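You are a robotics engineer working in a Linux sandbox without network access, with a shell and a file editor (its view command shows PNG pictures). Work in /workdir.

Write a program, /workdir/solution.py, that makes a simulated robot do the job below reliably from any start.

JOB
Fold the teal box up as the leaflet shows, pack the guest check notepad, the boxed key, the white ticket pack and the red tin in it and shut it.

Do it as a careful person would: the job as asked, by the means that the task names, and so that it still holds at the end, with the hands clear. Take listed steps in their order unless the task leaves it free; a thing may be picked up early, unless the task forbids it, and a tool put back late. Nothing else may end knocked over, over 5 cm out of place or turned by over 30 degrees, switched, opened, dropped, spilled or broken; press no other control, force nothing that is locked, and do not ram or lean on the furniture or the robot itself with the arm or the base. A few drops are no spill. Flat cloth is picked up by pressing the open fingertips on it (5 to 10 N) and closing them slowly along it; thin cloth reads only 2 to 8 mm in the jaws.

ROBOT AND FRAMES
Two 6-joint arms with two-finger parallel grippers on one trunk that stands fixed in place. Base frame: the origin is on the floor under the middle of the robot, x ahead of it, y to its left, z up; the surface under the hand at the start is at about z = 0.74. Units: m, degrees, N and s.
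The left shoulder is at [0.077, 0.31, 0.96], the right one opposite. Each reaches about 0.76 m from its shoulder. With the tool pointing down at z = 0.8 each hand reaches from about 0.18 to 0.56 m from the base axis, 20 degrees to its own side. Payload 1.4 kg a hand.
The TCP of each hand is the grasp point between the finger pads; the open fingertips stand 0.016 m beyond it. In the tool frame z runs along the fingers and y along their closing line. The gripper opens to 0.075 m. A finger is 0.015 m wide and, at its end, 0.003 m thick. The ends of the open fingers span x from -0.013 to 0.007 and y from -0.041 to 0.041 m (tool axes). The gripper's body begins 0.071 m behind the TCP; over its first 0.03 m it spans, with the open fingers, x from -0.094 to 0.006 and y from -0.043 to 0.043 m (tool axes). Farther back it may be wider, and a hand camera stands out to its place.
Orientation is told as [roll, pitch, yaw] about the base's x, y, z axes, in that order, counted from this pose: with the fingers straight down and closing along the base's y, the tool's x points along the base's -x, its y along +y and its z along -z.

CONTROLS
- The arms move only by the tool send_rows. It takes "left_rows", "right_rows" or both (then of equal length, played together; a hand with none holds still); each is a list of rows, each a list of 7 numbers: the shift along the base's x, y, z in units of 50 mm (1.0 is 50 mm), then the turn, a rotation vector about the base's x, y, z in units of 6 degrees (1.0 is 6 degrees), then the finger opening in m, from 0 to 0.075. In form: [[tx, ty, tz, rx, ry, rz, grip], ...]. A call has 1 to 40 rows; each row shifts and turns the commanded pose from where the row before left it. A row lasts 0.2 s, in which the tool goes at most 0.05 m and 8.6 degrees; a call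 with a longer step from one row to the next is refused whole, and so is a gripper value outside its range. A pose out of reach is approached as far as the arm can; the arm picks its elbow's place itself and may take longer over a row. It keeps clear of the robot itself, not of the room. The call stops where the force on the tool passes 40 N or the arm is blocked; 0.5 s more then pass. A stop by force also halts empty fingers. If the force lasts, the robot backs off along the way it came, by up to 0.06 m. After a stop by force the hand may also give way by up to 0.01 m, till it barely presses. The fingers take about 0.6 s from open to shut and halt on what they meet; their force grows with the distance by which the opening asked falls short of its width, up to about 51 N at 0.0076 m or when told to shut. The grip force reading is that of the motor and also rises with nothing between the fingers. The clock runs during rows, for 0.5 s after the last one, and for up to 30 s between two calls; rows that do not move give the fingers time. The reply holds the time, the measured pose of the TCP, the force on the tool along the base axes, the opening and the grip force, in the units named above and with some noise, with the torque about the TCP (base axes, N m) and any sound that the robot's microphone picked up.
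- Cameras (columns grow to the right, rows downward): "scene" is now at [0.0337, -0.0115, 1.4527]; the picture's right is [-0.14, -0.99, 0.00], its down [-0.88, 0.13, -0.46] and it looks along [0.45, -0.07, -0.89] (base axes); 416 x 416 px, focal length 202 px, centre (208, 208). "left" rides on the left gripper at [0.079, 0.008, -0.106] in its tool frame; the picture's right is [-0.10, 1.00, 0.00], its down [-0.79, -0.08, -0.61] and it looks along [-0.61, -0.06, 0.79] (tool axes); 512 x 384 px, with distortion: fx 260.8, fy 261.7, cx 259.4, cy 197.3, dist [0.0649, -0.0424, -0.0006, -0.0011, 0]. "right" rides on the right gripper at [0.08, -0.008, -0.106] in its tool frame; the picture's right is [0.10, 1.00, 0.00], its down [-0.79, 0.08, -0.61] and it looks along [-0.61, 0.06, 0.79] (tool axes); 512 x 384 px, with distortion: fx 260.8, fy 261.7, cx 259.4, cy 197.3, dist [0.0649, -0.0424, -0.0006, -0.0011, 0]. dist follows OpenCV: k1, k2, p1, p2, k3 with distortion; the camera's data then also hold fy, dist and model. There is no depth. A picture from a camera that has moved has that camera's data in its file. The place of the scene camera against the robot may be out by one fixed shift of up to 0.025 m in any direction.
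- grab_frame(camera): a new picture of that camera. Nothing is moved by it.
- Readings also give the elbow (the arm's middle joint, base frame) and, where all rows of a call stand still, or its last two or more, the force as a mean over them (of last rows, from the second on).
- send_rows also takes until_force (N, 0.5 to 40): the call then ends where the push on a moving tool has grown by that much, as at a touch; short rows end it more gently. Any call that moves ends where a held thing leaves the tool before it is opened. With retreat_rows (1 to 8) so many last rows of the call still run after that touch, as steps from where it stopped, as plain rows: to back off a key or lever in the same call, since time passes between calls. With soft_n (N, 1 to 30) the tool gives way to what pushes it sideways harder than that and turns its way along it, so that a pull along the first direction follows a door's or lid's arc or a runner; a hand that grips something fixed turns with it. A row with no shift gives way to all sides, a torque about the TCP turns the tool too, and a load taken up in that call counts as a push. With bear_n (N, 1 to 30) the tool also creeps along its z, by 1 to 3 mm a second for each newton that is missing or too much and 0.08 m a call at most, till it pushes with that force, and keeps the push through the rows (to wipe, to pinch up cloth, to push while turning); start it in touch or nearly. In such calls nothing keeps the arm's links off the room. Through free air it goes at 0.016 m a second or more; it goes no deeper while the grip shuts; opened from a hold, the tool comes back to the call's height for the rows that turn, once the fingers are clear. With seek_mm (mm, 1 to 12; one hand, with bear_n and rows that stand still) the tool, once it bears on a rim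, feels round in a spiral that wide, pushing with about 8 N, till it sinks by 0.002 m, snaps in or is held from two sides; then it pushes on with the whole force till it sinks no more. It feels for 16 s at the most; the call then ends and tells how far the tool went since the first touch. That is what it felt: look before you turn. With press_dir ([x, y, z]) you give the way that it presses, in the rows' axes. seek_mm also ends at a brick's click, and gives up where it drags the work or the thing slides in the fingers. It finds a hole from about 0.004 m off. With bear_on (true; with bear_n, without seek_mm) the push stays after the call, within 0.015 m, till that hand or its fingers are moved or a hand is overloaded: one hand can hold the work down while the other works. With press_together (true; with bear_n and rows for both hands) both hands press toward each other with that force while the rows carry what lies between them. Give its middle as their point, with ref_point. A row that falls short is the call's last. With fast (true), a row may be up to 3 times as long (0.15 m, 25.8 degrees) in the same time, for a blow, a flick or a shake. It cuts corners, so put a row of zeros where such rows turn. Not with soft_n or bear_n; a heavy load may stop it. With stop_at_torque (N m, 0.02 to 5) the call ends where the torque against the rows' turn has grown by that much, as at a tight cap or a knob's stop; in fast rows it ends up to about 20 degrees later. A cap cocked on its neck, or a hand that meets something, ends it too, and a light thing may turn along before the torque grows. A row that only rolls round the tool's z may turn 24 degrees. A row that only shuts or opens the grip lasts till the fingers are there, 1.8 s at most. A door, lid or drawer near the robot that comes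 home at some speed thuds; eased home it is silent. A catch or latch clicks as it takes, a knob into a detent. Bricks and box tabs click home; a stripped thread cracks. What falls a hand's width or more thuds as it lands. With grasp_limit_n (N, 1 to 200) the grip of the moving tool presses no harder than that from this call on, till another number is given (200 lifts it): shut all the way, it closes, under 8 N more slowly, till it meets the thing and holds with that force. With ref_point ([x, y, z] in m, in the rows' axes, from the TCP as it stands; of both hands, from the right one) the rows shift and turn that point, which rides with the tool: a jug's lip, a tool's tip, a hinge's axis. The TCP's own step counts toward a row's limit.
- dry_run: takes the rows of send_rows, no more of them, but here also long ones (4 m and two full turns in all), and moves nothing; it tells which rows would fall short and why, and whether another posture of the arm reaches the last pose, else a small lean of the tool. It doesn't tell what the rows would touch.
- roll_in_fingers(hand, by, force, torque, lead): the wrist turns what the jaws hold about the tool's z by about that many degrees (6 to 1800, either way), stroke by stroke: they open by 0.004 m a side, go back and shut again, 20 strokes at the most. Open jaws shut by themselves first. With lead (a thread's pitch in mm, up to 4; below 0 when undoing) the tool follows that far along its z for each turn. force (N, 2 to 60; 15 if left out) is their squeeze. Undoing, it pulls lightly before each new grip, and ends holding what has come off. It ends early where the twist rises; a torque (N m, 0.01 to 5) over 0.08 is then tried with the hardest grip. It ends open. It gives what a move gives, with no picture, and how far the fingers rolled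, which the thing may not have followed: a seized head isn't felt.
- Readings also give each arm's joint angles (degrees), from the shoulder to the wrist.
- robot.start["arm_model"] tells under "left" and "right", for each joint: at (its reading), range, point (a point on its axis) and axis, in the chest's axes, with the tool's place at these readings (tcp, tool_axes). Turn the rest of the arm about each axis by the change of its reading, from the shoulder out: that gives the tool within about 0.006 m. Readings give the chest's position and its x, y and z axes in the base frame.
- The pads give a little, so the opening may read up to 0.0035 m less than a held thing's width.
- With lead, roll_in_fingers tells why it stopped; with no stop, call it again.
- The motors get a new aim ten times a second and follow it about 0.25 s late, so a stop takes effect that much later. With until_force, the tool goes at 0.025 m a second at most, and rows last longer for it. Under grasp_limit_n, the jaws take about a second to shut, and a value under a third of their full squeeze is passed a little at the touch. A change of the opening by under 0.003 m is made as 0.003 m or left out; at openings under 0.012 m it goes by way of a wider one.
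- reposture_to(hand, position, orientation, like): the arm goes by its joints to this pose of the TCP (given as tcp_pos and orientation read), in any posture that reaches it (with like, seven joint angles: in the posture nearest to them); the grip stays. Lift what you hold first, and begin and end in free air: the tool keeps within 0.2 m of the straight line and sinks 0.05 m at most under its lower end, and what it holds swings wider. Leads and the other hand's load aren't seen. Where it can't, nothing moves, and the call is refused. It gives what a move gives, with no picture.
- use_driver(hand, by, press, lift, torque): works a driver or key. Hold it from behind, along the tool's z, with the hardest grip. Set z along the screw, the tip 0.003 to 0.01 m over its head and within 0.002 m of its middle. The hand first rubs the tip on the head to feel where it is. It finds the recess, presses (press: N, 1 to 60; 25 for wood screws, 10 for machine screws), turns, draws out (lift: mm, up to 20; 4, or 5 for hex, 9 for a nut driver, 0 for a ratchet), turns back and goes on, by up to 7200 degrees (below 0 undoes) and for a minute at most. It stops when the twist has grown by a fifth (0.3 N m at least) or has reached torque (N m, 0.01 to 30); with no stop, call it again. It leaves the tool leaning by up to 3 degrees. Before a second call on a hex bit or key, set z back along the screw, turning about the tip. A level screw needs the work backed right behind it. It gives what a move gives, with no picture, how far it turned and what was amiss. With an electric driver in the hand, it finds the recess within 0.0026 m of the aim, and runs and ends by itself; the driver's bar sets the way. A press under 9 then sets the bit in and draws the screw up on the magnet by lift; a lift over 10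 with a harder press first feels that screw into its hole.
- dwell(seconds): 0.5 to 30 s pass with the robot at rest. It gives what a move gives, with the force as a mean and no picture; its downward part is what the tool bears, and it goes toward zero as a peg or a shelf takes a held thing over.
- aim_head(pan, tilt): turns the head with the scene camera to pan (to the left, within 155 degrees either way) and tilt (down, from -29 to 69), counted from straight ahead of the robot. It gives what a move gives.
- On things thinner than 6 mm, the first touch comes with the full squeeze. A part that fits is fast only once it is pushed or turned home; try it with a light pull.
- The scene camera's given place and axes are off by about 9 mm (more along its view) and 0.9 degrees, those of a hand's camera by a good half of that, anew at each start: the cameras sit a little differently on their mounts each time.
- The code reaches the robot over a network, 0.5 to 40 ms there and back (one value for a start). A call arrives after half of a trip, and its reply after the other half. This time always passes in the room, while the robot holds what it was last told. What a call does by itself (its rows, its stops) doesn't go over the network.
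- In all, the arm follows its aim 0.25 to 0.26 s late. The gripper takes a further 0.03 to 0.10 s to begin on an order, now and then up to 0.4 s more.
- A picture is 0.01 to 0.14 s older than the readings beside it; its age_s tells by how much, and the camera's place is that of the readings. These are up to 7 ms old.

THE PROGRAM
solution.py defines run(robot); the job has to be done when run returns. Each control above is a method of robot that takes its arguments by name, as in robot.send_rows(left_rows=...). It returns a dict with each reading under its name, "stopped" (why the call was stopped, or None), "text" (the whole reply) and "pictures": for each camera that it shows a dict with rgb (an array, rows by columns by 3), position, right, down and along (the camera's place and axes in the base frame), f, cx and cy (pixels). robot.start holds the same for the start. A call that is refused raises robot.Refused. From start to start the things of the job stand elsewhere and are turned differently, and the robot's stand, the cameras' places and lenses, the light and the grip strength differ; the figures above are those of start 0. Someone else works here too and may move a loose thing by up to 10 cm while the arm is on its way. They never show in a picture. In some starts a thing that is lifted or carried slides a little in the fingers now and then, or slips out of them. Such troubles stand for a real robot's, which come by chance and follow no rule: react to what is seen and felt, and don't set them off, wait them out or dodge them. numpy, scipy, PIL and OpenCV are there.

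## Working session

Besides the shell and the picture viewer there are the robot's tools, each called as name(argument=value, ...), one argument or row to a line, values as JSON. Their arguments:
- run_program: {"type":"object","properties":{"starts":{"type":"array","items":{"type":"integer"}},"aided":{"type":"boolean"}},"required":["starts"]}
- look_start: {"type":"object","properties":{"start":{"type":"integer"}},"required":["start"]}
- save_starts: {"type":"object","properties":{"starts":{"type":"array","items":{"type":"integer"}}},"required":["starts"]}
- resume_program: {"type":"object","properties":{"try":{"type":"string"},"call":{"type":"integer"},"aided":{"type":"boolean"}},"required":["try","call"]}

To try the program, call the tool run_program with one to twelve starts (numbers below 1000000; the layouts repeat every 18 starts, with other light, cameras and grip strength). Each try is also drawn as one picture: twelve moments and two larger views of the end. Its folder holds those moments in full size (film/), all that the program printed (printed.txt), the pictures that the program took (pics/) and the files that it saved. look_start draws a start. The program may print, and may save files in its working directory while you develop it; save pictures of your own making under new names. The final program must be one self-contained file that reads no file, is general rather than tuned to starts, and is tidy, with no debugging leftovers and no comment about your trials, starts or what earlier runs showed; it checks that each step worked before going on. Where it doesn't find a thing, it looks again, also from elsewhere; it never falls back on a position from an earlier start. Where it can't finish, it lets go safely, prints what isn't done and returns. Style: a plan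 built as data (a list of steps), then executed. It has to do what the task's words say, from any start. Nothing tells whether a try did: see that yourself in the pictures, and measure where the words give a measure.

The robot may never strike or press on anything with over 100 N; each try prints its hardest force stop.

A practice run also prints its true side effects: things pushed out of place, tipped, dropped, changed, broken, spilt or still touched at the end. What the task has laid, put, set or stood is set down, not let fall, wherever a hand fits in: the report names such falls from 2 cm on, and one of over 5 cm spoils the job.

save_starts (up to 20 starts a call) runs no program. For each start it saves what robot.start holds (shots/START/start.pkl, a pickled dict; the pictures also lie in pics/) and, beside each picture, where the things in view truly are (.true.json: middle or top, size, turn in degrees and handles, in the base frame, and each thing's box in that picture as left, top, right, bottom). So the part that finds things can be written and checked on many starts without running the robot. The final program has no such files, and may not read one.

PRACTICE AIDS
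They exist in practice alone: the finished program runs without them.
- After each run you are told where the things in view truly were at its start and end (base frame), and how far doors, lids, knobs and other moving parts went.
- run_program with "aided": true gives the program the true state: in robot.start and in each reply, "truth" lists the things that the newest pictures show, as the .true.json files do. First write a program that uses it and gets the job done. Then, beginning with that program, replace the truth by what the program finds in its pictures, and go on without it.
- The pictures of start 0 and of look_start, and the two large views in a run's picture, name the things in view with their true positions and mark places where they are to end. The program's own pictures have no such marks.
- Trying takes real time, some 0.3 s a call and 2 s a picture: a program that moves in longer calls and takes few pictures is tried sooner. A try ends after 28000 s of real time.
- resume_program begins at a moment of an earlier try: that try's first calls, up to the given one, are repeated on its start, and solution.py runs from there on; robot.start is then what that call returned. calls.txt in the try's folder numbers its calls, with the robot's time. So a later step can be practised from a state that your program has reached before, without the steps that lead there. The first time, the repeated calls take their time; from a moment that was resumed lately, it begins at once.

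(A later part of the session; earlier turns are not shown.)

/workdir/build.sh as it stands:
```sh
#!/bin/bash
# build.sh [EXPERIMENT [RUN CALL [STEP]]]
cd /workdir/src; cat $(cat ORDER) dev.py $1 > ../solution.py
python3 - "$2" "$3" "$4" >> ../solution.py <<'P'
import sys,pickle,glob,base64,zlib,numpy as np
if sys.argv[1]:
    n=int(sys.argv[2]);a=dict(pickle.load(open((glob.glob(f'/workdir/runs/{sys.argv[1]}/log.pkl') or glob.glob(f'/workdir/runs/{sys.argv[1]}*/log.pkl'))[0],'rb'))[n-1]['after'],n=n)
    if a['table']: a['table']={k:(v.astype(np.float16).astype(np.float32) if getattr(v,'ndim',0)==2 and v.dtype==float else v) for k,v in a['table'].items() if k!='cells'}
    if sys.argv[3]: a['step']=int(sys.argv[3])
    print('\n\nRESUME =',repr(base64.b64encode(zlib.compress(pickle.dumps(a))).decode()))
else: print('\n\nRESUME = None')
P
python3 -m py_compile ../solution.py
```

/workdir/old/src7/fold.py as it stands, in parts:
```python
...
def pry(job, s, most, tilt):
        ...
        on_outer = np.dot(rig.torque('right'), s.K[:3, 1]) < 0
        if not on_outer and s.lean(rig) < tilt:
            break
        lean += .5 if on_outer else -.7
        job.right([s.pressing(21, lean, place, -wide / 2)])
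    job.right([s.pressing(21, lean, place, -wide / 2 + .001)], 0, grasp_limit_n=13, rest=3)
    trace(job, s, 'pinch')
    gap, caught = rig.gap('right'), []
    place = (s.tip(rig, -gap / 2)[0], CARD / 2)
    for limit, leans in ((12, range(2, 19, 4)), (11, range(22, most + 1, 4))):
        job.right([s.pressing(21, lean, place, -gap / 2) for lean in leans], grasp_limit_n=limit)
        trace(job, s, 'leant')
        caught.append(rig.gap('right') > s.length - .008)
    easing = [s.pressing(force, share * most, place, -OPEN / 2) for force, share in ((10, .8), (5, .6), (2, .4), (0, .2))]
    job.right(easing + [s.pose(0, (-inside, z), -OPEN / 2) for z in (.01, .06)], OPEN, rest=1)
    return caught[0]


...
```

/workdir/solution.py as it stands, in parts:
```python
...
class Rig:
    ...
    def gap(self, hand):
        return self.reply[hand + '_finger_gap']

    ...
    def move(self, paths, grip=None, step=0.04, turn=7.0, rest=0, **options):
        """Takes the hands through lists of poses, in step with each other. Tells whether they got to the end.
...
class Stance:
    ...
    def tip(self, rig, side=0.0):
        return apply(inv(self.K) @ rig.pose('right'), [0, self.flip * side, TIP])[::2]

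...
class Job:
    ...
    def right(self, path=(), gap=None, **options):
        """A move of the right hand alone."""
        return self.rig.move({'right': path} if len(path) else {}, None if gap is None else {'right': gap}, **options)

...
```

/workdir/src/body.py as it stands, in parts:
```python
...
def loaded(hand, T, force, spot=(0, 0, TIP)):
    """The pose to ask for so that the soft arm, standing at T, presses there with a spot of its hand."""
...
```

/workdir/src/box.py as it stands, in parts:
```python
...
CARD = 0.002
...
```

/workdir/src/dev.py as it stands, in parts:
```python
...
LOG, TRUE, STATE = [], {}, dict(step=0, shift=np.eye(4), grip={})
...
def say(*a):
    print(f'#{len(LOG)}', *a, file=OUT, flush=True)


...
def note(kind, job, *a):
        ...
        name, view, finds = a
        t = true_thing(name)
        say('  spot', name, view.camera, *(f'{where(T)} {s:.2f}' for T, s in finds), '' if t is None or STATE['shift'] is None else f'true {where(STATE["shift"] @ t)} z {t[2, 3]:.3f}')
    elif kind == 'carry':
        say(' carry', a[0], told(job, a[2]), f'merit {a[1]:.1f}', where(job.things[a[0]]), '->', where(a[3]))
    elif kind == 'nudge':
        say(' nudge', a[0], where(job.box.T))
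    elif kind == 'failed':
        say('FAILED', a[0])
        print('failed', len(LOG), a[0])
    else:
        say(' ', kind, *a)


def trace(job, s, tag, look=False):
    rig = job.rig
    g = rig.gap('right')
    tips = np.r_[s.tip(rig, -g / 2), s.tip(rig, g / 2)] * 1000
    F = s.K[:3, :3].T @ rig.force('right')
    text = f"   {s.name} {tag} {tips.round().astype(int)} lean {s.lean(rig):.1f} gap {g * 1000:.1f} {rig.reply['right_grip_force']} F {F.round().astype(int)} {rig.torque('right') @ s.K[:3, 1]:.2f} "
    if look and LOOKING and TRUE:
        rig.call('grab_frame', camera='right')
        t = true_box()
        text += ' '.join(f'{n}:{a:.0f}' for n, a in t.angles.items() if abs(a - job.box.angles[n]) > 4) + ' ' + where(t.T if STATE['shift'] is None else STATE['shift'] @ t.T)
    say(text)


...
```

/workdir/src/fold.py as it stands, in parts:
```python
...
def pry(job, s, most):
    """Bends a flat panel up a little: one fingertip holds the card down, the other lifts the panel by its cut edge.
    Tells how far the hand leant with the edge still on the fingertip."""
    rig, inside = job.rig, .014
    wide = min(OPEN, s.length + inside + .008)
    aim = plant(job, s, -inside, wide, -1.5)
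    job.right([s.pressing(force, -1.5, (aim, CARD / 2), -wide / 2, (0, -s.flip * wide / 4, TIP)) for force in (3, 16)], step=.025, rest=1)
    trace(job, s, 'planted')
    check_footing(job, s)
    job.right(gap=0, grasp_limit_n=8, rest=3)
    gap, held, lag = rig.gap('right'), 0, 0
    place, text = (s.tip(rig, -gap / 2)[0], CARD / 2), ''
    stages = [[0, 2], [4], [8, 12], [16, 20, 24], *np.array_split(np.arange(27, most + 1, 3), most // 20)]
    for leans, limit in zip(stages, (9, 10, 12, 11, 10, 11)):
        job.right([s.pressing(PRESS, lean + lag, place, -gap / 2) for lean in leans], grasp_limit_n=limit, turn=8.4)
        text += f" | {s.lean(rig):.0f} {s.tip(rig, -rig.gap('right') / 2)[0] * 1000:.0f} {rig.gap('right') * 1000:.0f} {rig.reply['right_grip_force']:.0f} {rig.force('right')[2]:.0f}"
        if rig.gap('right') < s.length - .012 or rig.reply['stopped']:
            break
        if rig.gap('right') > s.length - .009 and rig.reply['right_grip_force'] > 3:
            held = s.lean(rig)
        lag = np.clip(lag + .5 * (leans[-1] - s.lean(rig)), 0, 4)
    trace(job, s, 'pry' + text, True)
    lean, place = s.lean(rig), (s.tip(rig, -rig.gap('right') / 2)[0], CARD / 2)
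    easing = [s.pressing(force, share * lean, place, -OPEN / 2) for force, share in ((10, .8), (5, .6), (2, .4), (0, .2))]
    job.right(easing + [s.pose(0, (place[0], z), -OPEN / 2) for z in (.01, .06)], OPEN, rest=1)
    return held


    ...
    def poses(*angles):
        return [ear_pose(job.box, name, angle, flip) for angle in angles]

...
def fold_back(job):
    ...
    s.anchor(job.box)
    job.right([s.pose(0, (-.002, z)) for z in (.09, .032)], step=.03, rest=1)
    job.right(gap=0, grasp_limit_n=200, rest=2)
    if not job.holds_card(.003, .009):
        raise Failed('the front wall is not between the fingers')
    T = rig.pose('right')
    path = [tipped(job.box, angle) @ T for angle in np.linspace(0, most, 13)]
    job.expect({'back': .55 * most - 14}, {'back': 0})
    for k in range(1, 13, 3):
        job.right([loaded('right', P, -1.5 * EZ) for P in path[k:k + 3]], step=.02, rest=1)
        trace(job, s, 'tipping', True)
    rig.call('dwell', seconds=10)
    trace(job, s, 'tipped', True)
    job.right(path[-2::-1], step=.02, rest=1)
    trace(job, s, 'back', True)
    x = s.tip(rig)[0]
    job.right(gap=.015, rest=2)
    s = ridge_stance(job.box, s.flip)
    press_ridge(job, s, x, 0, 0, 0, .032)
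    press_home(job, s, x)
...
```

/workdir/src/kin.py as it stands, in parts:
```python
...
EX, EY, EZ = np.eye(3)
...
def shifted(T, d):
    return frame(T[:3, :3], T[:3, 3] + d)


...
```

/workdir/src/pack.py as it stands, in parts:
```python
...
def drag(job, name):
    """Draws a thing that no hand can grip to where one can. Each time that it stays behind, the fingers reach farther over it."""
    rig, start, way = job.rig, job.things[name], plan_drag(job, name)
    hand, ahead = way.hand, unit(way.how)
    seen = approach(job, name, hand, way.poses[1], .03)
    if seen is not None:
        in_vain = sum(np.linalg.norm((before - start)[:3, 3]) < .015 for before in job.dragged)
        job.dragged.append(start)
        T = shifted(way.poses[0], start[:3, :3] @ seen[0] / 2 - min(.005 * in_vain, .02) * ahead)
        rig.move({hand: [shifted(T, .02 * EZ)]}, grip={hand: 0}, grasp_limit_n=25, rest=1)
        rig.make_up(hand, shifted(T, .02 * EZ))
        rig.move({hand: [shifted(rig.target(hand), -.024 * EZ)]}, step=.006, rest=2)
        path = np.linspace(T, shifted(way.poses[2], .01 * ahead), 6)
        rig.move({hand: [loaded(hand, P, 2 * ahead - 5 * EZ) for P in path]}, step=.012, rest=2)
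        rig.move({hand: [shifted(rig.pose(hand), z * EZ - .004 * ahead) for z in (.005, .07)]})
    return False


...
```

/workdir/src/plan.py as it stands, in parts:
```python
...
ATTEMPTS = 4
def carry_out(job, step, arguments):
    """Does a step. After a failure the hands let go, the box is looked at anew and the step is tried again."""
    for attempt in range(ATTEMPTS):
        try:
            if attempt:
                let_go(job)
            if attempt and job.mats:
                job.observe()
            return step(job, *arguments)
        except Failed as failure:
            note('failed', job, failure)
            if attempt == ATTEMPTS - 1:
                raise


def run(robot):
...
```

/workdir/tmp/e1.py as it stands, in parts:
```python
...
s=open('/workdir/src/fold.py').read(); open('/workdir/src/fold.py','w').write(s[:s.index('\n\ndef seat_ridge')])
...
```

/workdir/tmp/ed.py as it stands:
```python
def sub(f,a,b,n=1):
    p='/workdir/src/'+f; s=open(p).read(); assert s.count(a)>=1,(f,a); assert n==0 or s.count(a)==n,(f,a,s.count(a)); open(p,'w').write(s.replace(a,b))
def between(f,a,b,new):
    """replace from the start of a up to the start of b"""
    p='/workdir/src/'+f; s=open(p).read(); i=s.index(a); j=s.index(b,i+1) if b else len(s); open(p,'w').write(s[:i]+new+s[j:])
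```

resume_program(
  try="080_start27",
  call=763,
  aided=true,
)

```text
start 27: the program ran to its end; ended at 1202 s after 18 calls; force stops 1, the hardest at 40 N; side effects: order tickets is still touched; picture: runs/081_start27/film.png
truly, at the start (base frame, m): teal box middle [0.486, -0.332, 0.741], turned 38.0 degrees; guest check notepad middle [0.552, 0.13, 0.748], turned -171.0 degrees; teal box inside top [0.485, -0.331, 0.742], turned 38.0 degrees; boxed key middle [0.4, 0.094, 0.748], turned 91.0 degrees; white ticket pack middle [0.681, 0.037, 0.748], turned -118.0 degrees; red tin middle [0.519, 0.012, 0.748], turned -148.0 degrees; teal box left lid wing middle [0.267, -0.244, 0.741], turned to 0.0 degrees (shut 90.0, open 0.0); teal box left back ear middle [0.322, -0.331, 0.741], turned to 0.0 degrees (shut 90.0, open 0.0); teal box lid flap middle [0.305, -0.099, 0.741], turned to 0.0 degrees (shut 90.0, open 0.0); teal box lid middle [0.363, -0.174, 0.741], turned to 0.0 degrees (shut 90.0, open 0.0); teal box back wall middle [0.423, -0.252, 0.741], turned to -0.0 degrees (shut 90.0, open 0.0); teal box right lid wing middle [0.454, -0.098, 0.741], turned to 0.0 degrees (shut 90.0, open 0.0); teal box left side middle [0.384, -0.411, 0.741], turned to 0.0 degrees (shut 90.0, open 0.0); teal box right back ear middle [0.525, -0.173, 0.741], turned to 0.0 degrees (shut 90.0, open 0.0); teal box left front ear middle [0.447, -0.491, 0.741], turned to -0.0 degrees (shut 90.0, open 0.0); teal box right side middle [0.587, -0.253, 0.741], turned to -0.0 degrees (shut 90.0, open 0.0)
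truly, at the end (base frame, m): teal box middle [0.47, -0.337, 0.741], turned 14.0 degrees; guest check notepad middle [0.465, -0.301, 0.75], turned -76.0 degrees; teal box inside top [0.47, -0.336, 0.742], turned 14.0 degrees; boxed key middle [0.474, -0.36, 0.75], turned 14.0 degrees; white ticket pack middle [0.692, 0.074, 0.748], turned -126.0 degrees; red tin middle [0.519, 0.012, 0.748], turned -148.0 degrees; teal box right lid wing middle [0.518, -0.131, 0.807], turned to 94.0 degrees (shut 90.0, open 0.0); teal box left side middle [0.372, -0.362, 0.769], turned to 89.4 degrees (shut 90.0, open 0.0); teal box lid flap middle [0.407, -0.082, 0.833], turned to 60.3 degrees (shut 90.0, open 0.0); teal box left back ear middle [0.382, -0.281, 0.769], turned to 83.6 degrees (shut 90.0, open 0.0); teal box wall top middle [0.488, -0.408, 0.796], turned to 86.8 degrees (shut 90.0, open 0.0); leaflet middle [0.837, -0.217, 0.873], turned -91.0 degrees; teal box lid middle [0.424, -0.15, 0.786], turned to -1.6 degrees (shut 90.0, open 0.0); teal box inner wall middle [0.487, -0.405, 0.769], turned to 92.4 degrees (shut 90.0, open 0.0); teal box front wall middle [0.488, -0.41, 0.769], turned to 89.5 degrees (shut 90.0, open 0.0); teal box left lid wing middle [0.33, -0.178, 0.807], turned to 90.3 degrees (shut 90.0, open 0.0)
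truly, parts that move: teal box left lid wing turns from 90 (shut) to 0 (open) degrees: 0 at the start, 0 to 152.5 on the way, 90.3 at the end; teal box left back ear turns from 90 (shut) to 0 (open) degrees: 0 at the start, 0 to 90.2 on the way, 83.6 at the end; teal box lid flap turns from 90 (shut) to 0 (open) degrees: 0 at the start, 0 to 104.7 on the way, 60.3 at the end; teal box lid turns from 90 (shut) to 0 (open) degrees: 0 at the start, -1.6 to 3.2 on the way, -1.6 at the end; teal box back wall turns from 90 (shut) to 0 (open) degrees: -0 at the start, -0.7 to 72.8 on the way, 21.6 at the end; teal box right lid wing turns from 90 (shut) to 0 (open) degrees: 0 at the start, 0 to 157.6 on the way, 94 at the end; teal box left side turns from 90 (shut) to 0 (open) degrees: 0 at the start, 0 to 89.7 on the way, 89.4 at the end; teal box right back ear turns from 90 (shut) to 0 (open) degrees: 0 at the start, 0 to 89.2 on the way, 88.1 at the end
0 [0.7134, 0.0822, 0.769] [-50.6, 1.7, 72.1] [-0.6, 0.3, 1.5] [0.0, -0.02, -0.01] 0.0 [13.8, 75.5, 0.0, 53.0, 1.0, 85.7, 88.7] None
1 [0.7132, 0.0826, 0.769] [-50.6, 1.8, 72.0] [4.4, -1.3, 0.3] [-0.01, 0.02, 0.0] 0.0 [13.7, 75.5, 0.0, 53.1, 0.9, 85.5, 88.7] None
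2 [0.7125, 0.0818, 0.7683] [-50.2, 1.9, 72.1] [4.2, -0.4, 0.9] [-0.04, -0.01, 0.01] 0.0 [13.8, 75.6, 0.0, 52.8, 1.6, 85.6, 88.8] None
3 [0.7118, 0.0822, 0.7673] [-50.1, 2.0, 72.1] [0.1, 0.1, 3.6] [-0.04, -0.08, 0.0] 0.0 [13.7, 75.5, 0.0, 53.1, 1.4, 85.5, 88.8] None
4 [0.7111, 0.0818, 0.7673] [-49.9, 2.1, 71.9] [0.4, -0.3, 3.5] [-0.03, -0.08, 0.0] 0.0 [13.7, 75.5, 0.0, 53.0, 1.7, 85.4, 88.8] None
5 [0.711, 0.0816, 0.7666] [-49.7, 2.0, 71.9] [0.7, -0.4, 5.9] [-0.01, -0.01, 0.0] 0.0 [13.8, 75.6, 0.0, 52.7, 2.1, 85.4, 88.8] None
6 [0.7107, 0.0814, 0.7664] [-49.7, 2.1, 72.0] [2.5, 0.0, 5.9] [-0.01, -0.07, 0.01] 0.0 [13.8, 75.6, 0.0, 52.8, 2.1, 85.4, 88.9] None
7 [0.7044, 0.0803, 0.7669] [-50.1, 2.2, 71.8] [4.6, -1.0, 4.0] [-0.02, -0.09, 0.06] 0.0 [14.0, 73.7, 0.0, 57.1, -0.9, 85.4, 89.0] None
8 [0.6961, 0.0781, 0.7669] [-50.2, 2.2, 71.7] [4.1, -0.6, 2.6] [0.01, -0.06, -0.01] 0.0 [14.4, 71.7, 0.0, 61.5, -3.2, 85.6, 89.2] None
9 [0.687, 0.075, 0.7667] [-50.3, 2.2, 71.5] [4.4, -0.8, 4.4] [-0.02, -0.09, -0.01] 0.0 [14.9, 69.8, 0.0, 65.7, -5.7, 85.8, 89.4] None
10 [0.6791, 0.0726, 0.767] [-50.4, 2.3, 71.5] [6.3, -1.0, 3.4] [-0.02, -0.05, 0.01] 0.0 [15.4, 68.1, 0.0, 69.3, -7.8, 86.1, 89.8] None
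11 [0.6714, 0.0703, 0.7667] [-50.5, 2.3, 71.5] [4.7, -0.3, 3.4] [-0.01, -0.07, -0.01] 0.0 [15.8, 66.8, 0.0, 72.4, -9.6, 86.5, 90.1] None
```

```bash
cd /workdir && cat > tmp/p.py <<'E'
import sys; sys.path.insert(0,'tmp')
from ed import *
sub('pack.py','''        path = np.linspace(T, shifted(way.poses[2], .01 * ahead), 6)
        rig.move({hand: [loaded(hand, P, 2 * ahead - 5 * EZ) for P in path]}, step=.012, rest=2)
''','''        path = [loaded(hand, P, 2 * ahead - 5 * EZ) for P in np.linspace(T, shifted(way.poses[2], .01 * ahead), 6)]
        if rig.move({hand: path[:1]}, step=.008, rest=1):
            rig.move({hand: path[1:]}, step=.007, rest=2)
''')
sub('fold.py',"    place, text = (s.tip(rig, -gap / 2)[0], CARD / 2), ''\n","    place = (s.tip(rig, -gap / 2)[0], CARD / 2)\n")
between('fold.py',"        text += f","        if rig.gap('right') < s.length - .012","        trace(job, s, 'prying')\n")
sub('fold.py',"'pry' + text","'pry'")
sub('fold.py','''    for k in range(1, 13, 3):
        job.right([loaded('right', P, -1.5 * EZ) for P in path[k:k + 3]], step=.02, rest=1)
        trace(job, s, 'tipping', True)
''','''    job.right([loaded('right', P, -1.5 * EZ) for P in path[1:]], step=.01, turn=4, rest=1)
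''')
sub('plan.py',"        except Failed as failure:\n            note","        except (Failed, ValueError) as failure:\n            note")
sub('plan.py',"""        except Failed as failure:
            print(f'Stopped""","""        except Exception as failure:
            print(f'Stopped""")
sub('dev.py',"        say('FAILED', a[0])\n","        say('FAILED', a[0] if isinstance(a[0], Failed) else traceback.format_exc())\n")
sub('dev.py',"    say(text)\n","    if tag != 'prying':\n        say(text)\n")
E
python3 tmp/p.py; cat > final.sh <<'E'
#!/bin/bash
cd /workdir/src; cat $(cat ORDER) | grep -v '^ *\(note\|trace\)(' > ../solution.py
cd ..; python3 -m py_compile solution.py && grep -n "note(\|trace(\|say(" solution.py; wc -l solution.py
E
chmod +x final.sh; ./final.sh; python3 -m pyflakes solution.py 2>&1 | head; cat src/kin.py src/body.py src/cam.py src/box.py
```

```text
2248 solution.py
python3.13: No module named pyflakes
import contextlib
import functools
import itertools
import re

import numpy as np
import cv2
from scipy import ndimage
from scipy.optimize import least_squares
from scipy.spatial import ConvexHull
from scipy.spatial.transform import Rotation as Rot

HANDS = ('left', 'right')
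SIDE = {'left': 1.0, 'right': -1.0}
DOWN = np.diag([-1.0, 1.0, -1.0])
EX, EY, EZ = np.eye(3)
TABLE = 0.74


def unit(v):
    v = np.asarray(v, float)
    return v / np.linalg.norm(v)


def rot(axis, deg):
    return Rot.from_rotvec(unit(axis) * np.radians(deg)).as_matrix()


def frame(R=None, p=(0, 0, 0)):
    T = np.eye(4)
    if R is not None:
        T[:3, :3] = R
    T[:3, 3] = p
    return T


def inv(T):
    return frame(T[:3, :3].T, -T[:3, :3].T @ T[:3, 3])


def apply(T, pts):
    return np.asarray(pts, float) @ T[:3, :3].T + T[:3, 3]


def apply_all(frames, pts):
    """Each of the points in each of the frames."""
    return pts @ np.swapaxes(frames[..., :3, :3], -1, -2) + frames[..., None, :3, 3]


def about(axis, point, deg):
    R = rot(axis, deg)
    return frame(R, np.asarray(point) - R @ point)


def shifted(T, d):
    return frame(T[:3, :3], T[:3, 3] + d)


def turn_between(A, B):
    return np.degrees(Rot.from_matrix(B[:3, :3] @ A[:3, :3].T).as_rotvec())


def blend(A, B, s):
    R = Rot.from_rotvec(np.radians(turn_between(A, B)) * s).as_matrix() @ A[:3, :3]
    return frame(R, A[:3, 3] + s * (B[:3, 3] - A[:3, 3]))


def axes(z, x):
    """Tool axes with the fingers along z and the camera side toward x."""
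    z = unit(z)
    x = unit(np.asarray(x, float) - z * np.dot(x, z))
    return np.column_stack([x, np.cross(z, x), z])


# Arm geometry with the joints, counted from the elbow-square posture, at zero.
UPPER, FORE, WRIST, TCP_FROM_WRIST = 0.264, np.array([0.245, 0.06]), 0.074, np.array([0.044, 0, 0.1663])
REACH = .5145
Q_ZERO = np.array([0, 0, 90, 90, 90, 0.0])
Q_RANGE = np.array([[-148, 173], [-88, 118], [22, 175], [-88, 88], [2, 178], [-118, 118.0]])


def joint_lines(hand):
    s = SIDE[hand]
    points = np.array([[.06, .3 * s, .92], [.08, .3 * s, .96], [.08, .3 * s, 1.224],
                       [.325, .3 * s, 1.284], [.325, .3 * s, 1.21], [.325, .3 * s, 1.21]])
    return points, np.array([-s * EZ, EY, EY, EY, s * EX, s * EZ])


def link_frames(hand, q):
    T, out = np.eye(4), []
    for p, a, d in zip(*joint_lines(hand), np.asarray(q) - Q_ZERO):
        T = T @ about(a, p, d)
        out.append(T)
    return out


def forward(hand, q):
    """Tool poses for joint angles."""
    s = SIDE[hand]
    pan, upper, bend, wrist, roll, spin = np.moveaxis(np.radians(q - Q_ZERO), -1, 0)
    pan, fore, pitch = -s * pan, upper + bend, upper + bend + wrist
    r = .02 + UPPER * np.sin(upper) + FORE[0] * np.cos(fore) + FORE[1] * np.sin(fore) - WRIST * np.sin(pitch)
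    z = .96 + UPPER * np.cos(upper) - FORE[0] * np.sin(fore) + FORE[1] * np.cos(fore) - WRIST * np.cos(pitch)
    T = np.zeros((*np.shape(r), 4, 4)) + frame(DOWN)
    for (i, j), angle in (((0, 1), s * spin), ((1, 2), s * roll), ((2, 0), pitch), ((0, 1), pan)):
        cos, sin = np.cos(angle)[..., None], np.sin(angle)[..., None]
        T[..., i, :], T[..., j, :] = cos * T[..., i, :] - sin * T[..., j, :], sin * T[..., i, :] + cos * T[..., j, :]
    T[..., :3, 3] = np.stack([.06 + r * np.cos(pan), .3 * s + r * np.sin(pan), z], -1) + T[..., :3, :3] @ TCP_FROM_WRIST
    return T


def inverse(hand, T, reach=np.inf):
    """Joint angles for tool poses, in degrees, with the wrist drawn in to a reach from the shoulder.
    Beyond what the arm spans the elbow is given as more than straight."""
    s = SIDE[hand]
    x, y, z = np.moveaxis(T[..., :3, 3] - T[..., :3, :3] @ TCP_FROM_WRIST - [.06, .3 * s, .96], -1, 0)
    pan = np.arctan2(y, x)
    M = np.moveaxis(T[..., :3, :3] @ DOWN, (-2, -1), (0, 1))
    ahead, across = np.cos(pan) * M[0] + np.sin(pan) * M[1], np.cos(pan) * M[1] - np.sin(pan) * M[0]
    pitch, roll, spin = np.arctan2(ahead[2], M[2, 2]), -np.arcsin(np.clip(across[2], -1, 1)), np.arctan2(across[0], across[1])
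    r, z = np.hypot(x, y) - 0.02 + WRIST * np.sin(pitch), z + WRIST * np.cos(pitch)
    d, fore = np.minimum(np.hypot(r, z), reach), np.hypot(*FORE)
    upper = np.arctan2(r, z) - np.arccos(np.clip((UPPER ** 2 + d * d - fore ** 2) / (2 * UPPER * d), -1, 1))
    bend = np.arccos(np.clip((d * d - UPPER ** 2 - fore ** 2) / (2 * UPPER * fore), -1, 1)) - np.arctan2(*FORE)
    bend = bend - 10 * np.maximum(d - UPPER - fore, 0)
    return np.degrees(np.stack([-s * pan, upper, bend, pitch - upper - bend, s * roll, s * spin], -1)) + Q_ZERO


def sag(q):
    """By how many degrees the arm's weight bends its joints beyond what the motors read."""
    upper, _, pitch = np.moveaxis(np.radians(np.cumsum((q - Q_ZERO)[..., 1:4], -1)), -1, 0)
    return np.multiply.outer(np.sin(upper), [0, .84, 0, 0, 0, 0]) - np.multiply.outer(np.sin(pitch), [0, 0, 0, 1.1, 0, 0]) + [0, -.9, .5, 0, 0, 0]


def level(x, y, yaw):
    """A frame that lies on the table."""
    return frame(rot(EZ, yaw), [x, y, TABLE])


def yaw_of(T):
    return np.degrees(np.arctan2(T[1, 0], T[0, 0]))


OPEN, TIP = 0.075, 0.016
FINGER_PARTS = 8
STIFFNESS = np.array([80, 80, 80, 10, 10, 10.0])


def tip_pose(R, point, y=0.0):
    """The tool pose that has the end of the fingers, y off their middle, at a point."""
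    return frame(R, np.asarray(point) - R @ np.array([0, y, TIP]))


def block(xs, ys, zs):
    return np.array([[x, y, z] for x in xs for y in ys for z in zs])


def loaded(hand, T, force, spot=(0, 0, TIP)):
    """The pose to ask for so that the soft arm, standing at T, presses there with a spot of its hand."""
    q = inverse(hand, T)
    nudged = apply_all(forward(hand, q + np.vstack([np.zeros(6), .01 * np.eye(6)])), np.array([spot]))[:, 0]
    give = np.degrees((nudged[1:] - nudged[0]) @ force / np.radians(.01) / STIFFNESS)
    depth = np.linalg.norm((nudged[1:] - nudged[0]).T @ give / .01)
    return forward(hand, q + give / max(1, abs(give).max() / 11, depth / .08)) @ inv(forward(hand, q)) @ T


BEAM = block((-.1, .175), (-.45, .45), (.79, .887))
HAND_EXTREMES = np.vstack([[.084, 0, -.122], block((-.005,), (-.043, .043), (-.016,)),
                           block((-.086, 0), (-.055, .055), (-.06,)), block((-.041,), (-.018, .018), (-.171,))])


def off_trunk(hand, T):
    """By how many millimetres the hand keeps off the beam that carries the arms, and off its own shoulder."""
    x, y, z = np.moveaxis(apply_all(T, HAND_EXTREMES), -1, 0)
    return 1000 * np.minimum(np.maximum(x - .182, z - .887), np.maximum(np.hypot(x - .06, y - .3 * SIDE[hand]) - .088, z - 1.03)).min(-1)


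def joint_room(hand, q, spare):
    """By how many degrees joint angles keep within the arm's limits, or by how many millimetres beyond a spare off the robot itself."""
    limits = np.minimum(q - Q_RANGE[:, 0], Q_RANGE[:, 1] - q).min(-1)
    return np.min([limits, 77 - q[..., 0], 197 - q[..., 2] - abs(q[..., 3]), off_trunk(hand, forward(hand, q)) - spare], 0)


def hand_parts(gap):
    """Corners of the convex parts of a hand, in its tool frame."""
    slices = [(.016, -.005, .003), (0, -.016, .0045), (-.025, -.041, .012), (-.05, -.062, .026), (-.069, -.062, .026)]
    fingers = [np.vstack([block((x, .007), (s * gap / 2, s * (gap / 2 + thick)), (z,)) for z, x, thick in pair])
               for s in (-1, 1) for pair in zip(slices, slices[1:])]
    return fingers + [block((-.094, .007), (-.045, .045), (-.069, -.10)), block((-.08, -.008), (-.036, .036), (-.10, -.2)),
                      block((-.01, .075), (-.012, .012), (-.11, -.135)), block((.062, .102), (-.03, .03), (-.095, -.135))]


def arm_parts(hand, q, gap):
    """Corners of the convex parts of a whole arm, in the base frame."""
    links, (points, _) = link_frames(hand, q), joint_lines(hand)
    shoulder, elbow, wrist, _, hub = (apply(links[j], points[j]) for j in (1, 2, 3, 4, 5))
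    motor = apply(links[3], points[4] + [.07, 0, 0])
    ball = np.vstack([np.eye(3), -np.eye(3), block((-.6, .6), (-.6, .6), (-.6, .6))])
    rods = [np.vstack([a + ball * r, b + ball * r])
            for a, b, r in ((shoulder, elbow, .055), (elbow, wrist, .06), (wrist, hub, .05), (hub, motor, .045))]
    return [apply(forward(hand, q), part) for part in hand_parts(gap)] + rods


HAND_OUTLINE = np.vstack([block((0,), (-.04, .04), (TIP,)), block((-.094, .007), (-.045, .045), (-.069,)),
                          block((.102,), (-.03, .03), (-.095, -.135)), block((-.08,), (-.036, .036), (-.2,))])


@functools.lru_cache(None)
def hand_faces(gap):
    return [ConvexHull(part).equations for part in hand_parts(gap)]


def hand_clearance(T, gap, points):
    """About how far the hand keeps from a cloud of points, up to three centimetres."""
    P = apply(inv(T), points)
    P = P[np.linalg.norm(P - [0, 0, -.09], axis=1) < .17]
    return min((P @ E[:, :3].T + E[:, 3]).max(1).min(initial=.03) for E in hand_faces(round(gap, 3)))


def clear_of(points, poses, gap):
    """By how many millimetres the hand keeps off the points, and its body off the table, in all these poses."""
    return 1000 * min(min(hand_clearance(T, gap, points), apply(T, HAND_OUTLINE[2:])[:, 2].min() - TABLE - .012) for T in poses)


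def arms_apart(left_poses, right_poses):
    """For each pose of the left hand, by about how many millimetres that arm keeps off the right one in all its poses."""
    points = np.array([np.vstack(arm_parts('left', q, 0)) for q in inverse('left', np.array(left_poses))])
    faces = [ConvexHull(part).equations for q in inverse('right', np.array(right_poses)) for part in arm_parts('right', q, 0)[FINGER_PARTS:]]
    return 1000 * np.min([(points @ E[:, :3].T + E[:, 3]).max(2).min(1) for E in faces], 0)


class View:
    """A picture with its lens, the place of its camera and the pixels that the arms leave free."""

    def __init__(self, pic):
        self.rgb = np.ascontiguousarray(pic['rgb'])
        self.f = np.array([pic['f'], pic.get('fy') or pic['f']], float)
        self.c = np.array([pic['cx'], pic['cy']], float) - 0.5
        self.dist = np.zeros(5) if pic.get('dist') is None else np.array(pic['dist'], float)
        R = np.column_stack([pic['right'], pic['down'], pic['along']])
        self.T = frame(Rot.from_matrix(R).as_matrix(), pic['position'])
        self.free = np.zeros(self.rgb.shape[:2], np.uint8)
        self.free[2:-2, 2:-2] = 1
        self.smooth = cv2.GaussianBlur(self.rgb.astype(np.float32), (0, 0), 0.7)
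        r, g, b = np.moveaxis(self.smooth, 2, 0)
        self.teal = (g + b - 2 * r) / (r + g + b + 20)
        self.light = np.log(g + 10)

    def pixels(self, P):
        """Pixels of points given in the camera's own axes."""
        z = np.maximum(P[..., 2], 1e-3)
        x, y = np.clip(P[..., 0] / z, -30, 30), np.clip(P[..., 1] / z, -30, 30)
        k1, k2, p1, p2, k3 = self.dist
        r2 = np.minimum(x * x + y * y, 2.0)
        g = 1 + r2 * (k1 + r2 * (k2 + r2 * k3))
        u = np.stack([x * g + 2 * p1 * x * y + p2 * (r2 + 2 * x * x), y * g + p1 * (r2 + 2 * y * y) + 2 * p2 * x * y], -1)
        return np.where(P[..., 2:] > 1e-3, u * self.f + self.c, -1e4)

    def project(self, pts):
        return self.pixels(apply(inv(self.T), pts))

    def covered(self, parts, margin):
        """The pixels that convex bodies cover."""
        mask = np.zeros_like(self.free)
        for part in parts:
            P = apply(inv(self.T), part)
            near, far = P[P[:, 2] <= .02], P[P[:, 2] > .02]
            if len(far):
                cuts = [a + (b - a) * (.02 - a[2]) / (b[2] - a[2]) for a in near for b in far]
                hull = cv2.convexHull(self.pixels(np.vstack([far, *cuts])).astype(np.int32))
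                cv2.fillConvexPoly(mask, hull, 1)
                cv2.polylines(mask, [hull], True, 1, 2 * margin)
        return mask


def sample(image, uv):
    uv = uv.astype(np.float32)
    return cv2.remap(image, uv[..., 0], uv[..., 1], cv2.INTER_LINEAR)


def grid(T, xs, ys):
    """Points of a frame's plane: rows along its x, columns along its y."""
    X, Y = np.meshgrid(xs, ys, indexing='ij')
    return apply(T, np.stack([X, Y, 0 * X], -1))


# The box, in its own frame: origin under the middle of the floor panel, y toward the lid, z up.
CARD = 0.002
HX, HY, WALL = 0.101, 0.0745, 0.055
EAR_Y, EAR_END = 0.0722, 0.1313
LID_Y, LID_END, LID_X = 0.1297, 0.2716, 0.0973
TOP_Y, INNER_Y, INNER_END = -0.1296, -0.134, -0.1873
WING_X, FLAP_END = 0.1455, 0.3195


def _panels():
    """name: (parent, point on the crease, axis of the crease, outline as it lies flat)."""
    def strip(x0, y0, x1, y1):
        return [(-x0, y0), (x0, y0), (x1, y1), (-x1, y1)]
    P = {'floor': (None, (0, 0), EZ, strip(HX, -HY, HX, HY)),
         'front': ('floor', (0, -HY), -EX, strip(HX, -HY, HX, TOP_Y)),
         'top': ('front', (0, TOP_Y), -EX, strip(.099, TOP_Y, .099, INNER_Y)),
         'inner': ('top', (0, INNER_Y), -EX, strip(.0985, INNER_Y, .0955, INNER_END)),
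         'back': ('floor', (0, HY), EX, strip(HX, HY, HX, LID_Y)),
         'lid': ('back', (0, LID_Y), EX, strip(LID_X, LID_Y, LID_X, LID_END)),
         'flap': ('lid', (0, LID_END), EX, strip(.094, LID_END, .081, FLAP_END))}
    wing = [(LID_X, .1335), (.1135, .1405), (.126, .1535), (.137, .170), (WING_X, .189), (WING_X, .2487), (LID_X, .2675)]
    ear = [(.1035, EAR_Y), (.1545, EAR_Y), (.1545, .113), (.144, EAR_END), (.1035, EAR_END)]
    for s, n in ((-1, '-'), (1, '+')):
        P['side' + n] = ('floor', (s * HX, 0), -s * EY, [(s * HX, -EAR_Y), (s * .156, -EAR_Y), (s * .156, EAR_Y), (s * HX, EAR_Y)])
        P['wing' + n] = ('lid', (s * LID_X, 0), -s * EY, [(s * x, y) for x, y in wing])
        for t, e in ((-1, 'front ear'), (1, 'back ear')):
            P[e + n] = ('side' + n, (0, t * EAR_Y), t * EX, [(s * x, t * y) for x, y in ear])
    return {name: (parent, np.array([*point, CARD / 2]), axis, np.array(outline))
            for name, (parent, point, axis, outline) in P.items()}


PANELS = _panels()
NAMES = list(PANELS)


def carried_by(name):
    """The creases between a panel and the floor."""
    return [] if name == 'floor' else [name] + carried_by(PANELS[name][0])


def depth_inside(outline, xy):
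    """How far points lie inside a convex outline; below zero outside it."""
    along = np.roll(outline, -1, 0) - outline
    inward = np.column_stack([-along[:, 1], along[:, 0]]) / np.linalg.norm(along, axis=1)[:, None]
    inward *= np.sign(np.dot(outline.mean(0) - outline[0], inward[0]))
    return (xy @ inward.T - (outline * inward).sum(1)).min(-1)


class Box:
    """Where the box lies and how far each of its creases is bent."""

    def __init__(self, T, angles=None):
        self.T = T
        self.angles = dict.fromkeys(NAMES[1:], 0.0) if angles is None else dict(angles)
        self.frames = {'floor': T}
        for name, (parent, point, axis, _) in list(PANELS.items())[1:]:
            self.frames[name] = self.frames[parent] @ about(axis, point, self.angles[name])

    def bent(self, angles):
        return Box(self.T, {**self.angles, **angles})

    def at(self, T):
        return Box(T, self.angles)

    def corners(self, name):
        outline = PANELS[name][3]
        return apply(self.frames[name], np.column_stack([outline, np.full(len(outline), CARD / 2)]))

    def hides(self, eye, pts, slack=0.004):
        """Which points have card between them and the eye."""
        hidden = np.zeros(len(pts), bool)
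        far = np.linalg.norm(pts - eye, axis=1)
        for name, F in self.frames.items():
            e, P = apply(inv(F), eye), apply(inv(F), pts)
            s = (CARD / 2 - e[2]) / (P[:, 2] - e[2] + 1e-12)
            hidden |= (s > 0) & ((1 - s) * far > slack) & (depth_inside(PANELS[name][3], e[:2] + s[:, None] * (P - e)[:, :2]) > 0)
        return hidden
```

```bash
cd /workdir && cat > tmp/p.py <<'E'
import sys; sys.path.insert(0,'tmp')
from ed import *
sub('plan.py',"""            if attempt == ATTEMPTS - 1:
                raise
""","""            if attempt == ATTEMPTS - 1:
                raise
            print(f'Trying again: {failure}.')
""")
sub('dev.py',"        print('failed', len(LOG), a[0])\n","        print(len(LOG), end=' ')\n")
E
python3 tmp/p.py; ./build.sh ""
```

```text
(no output)
```

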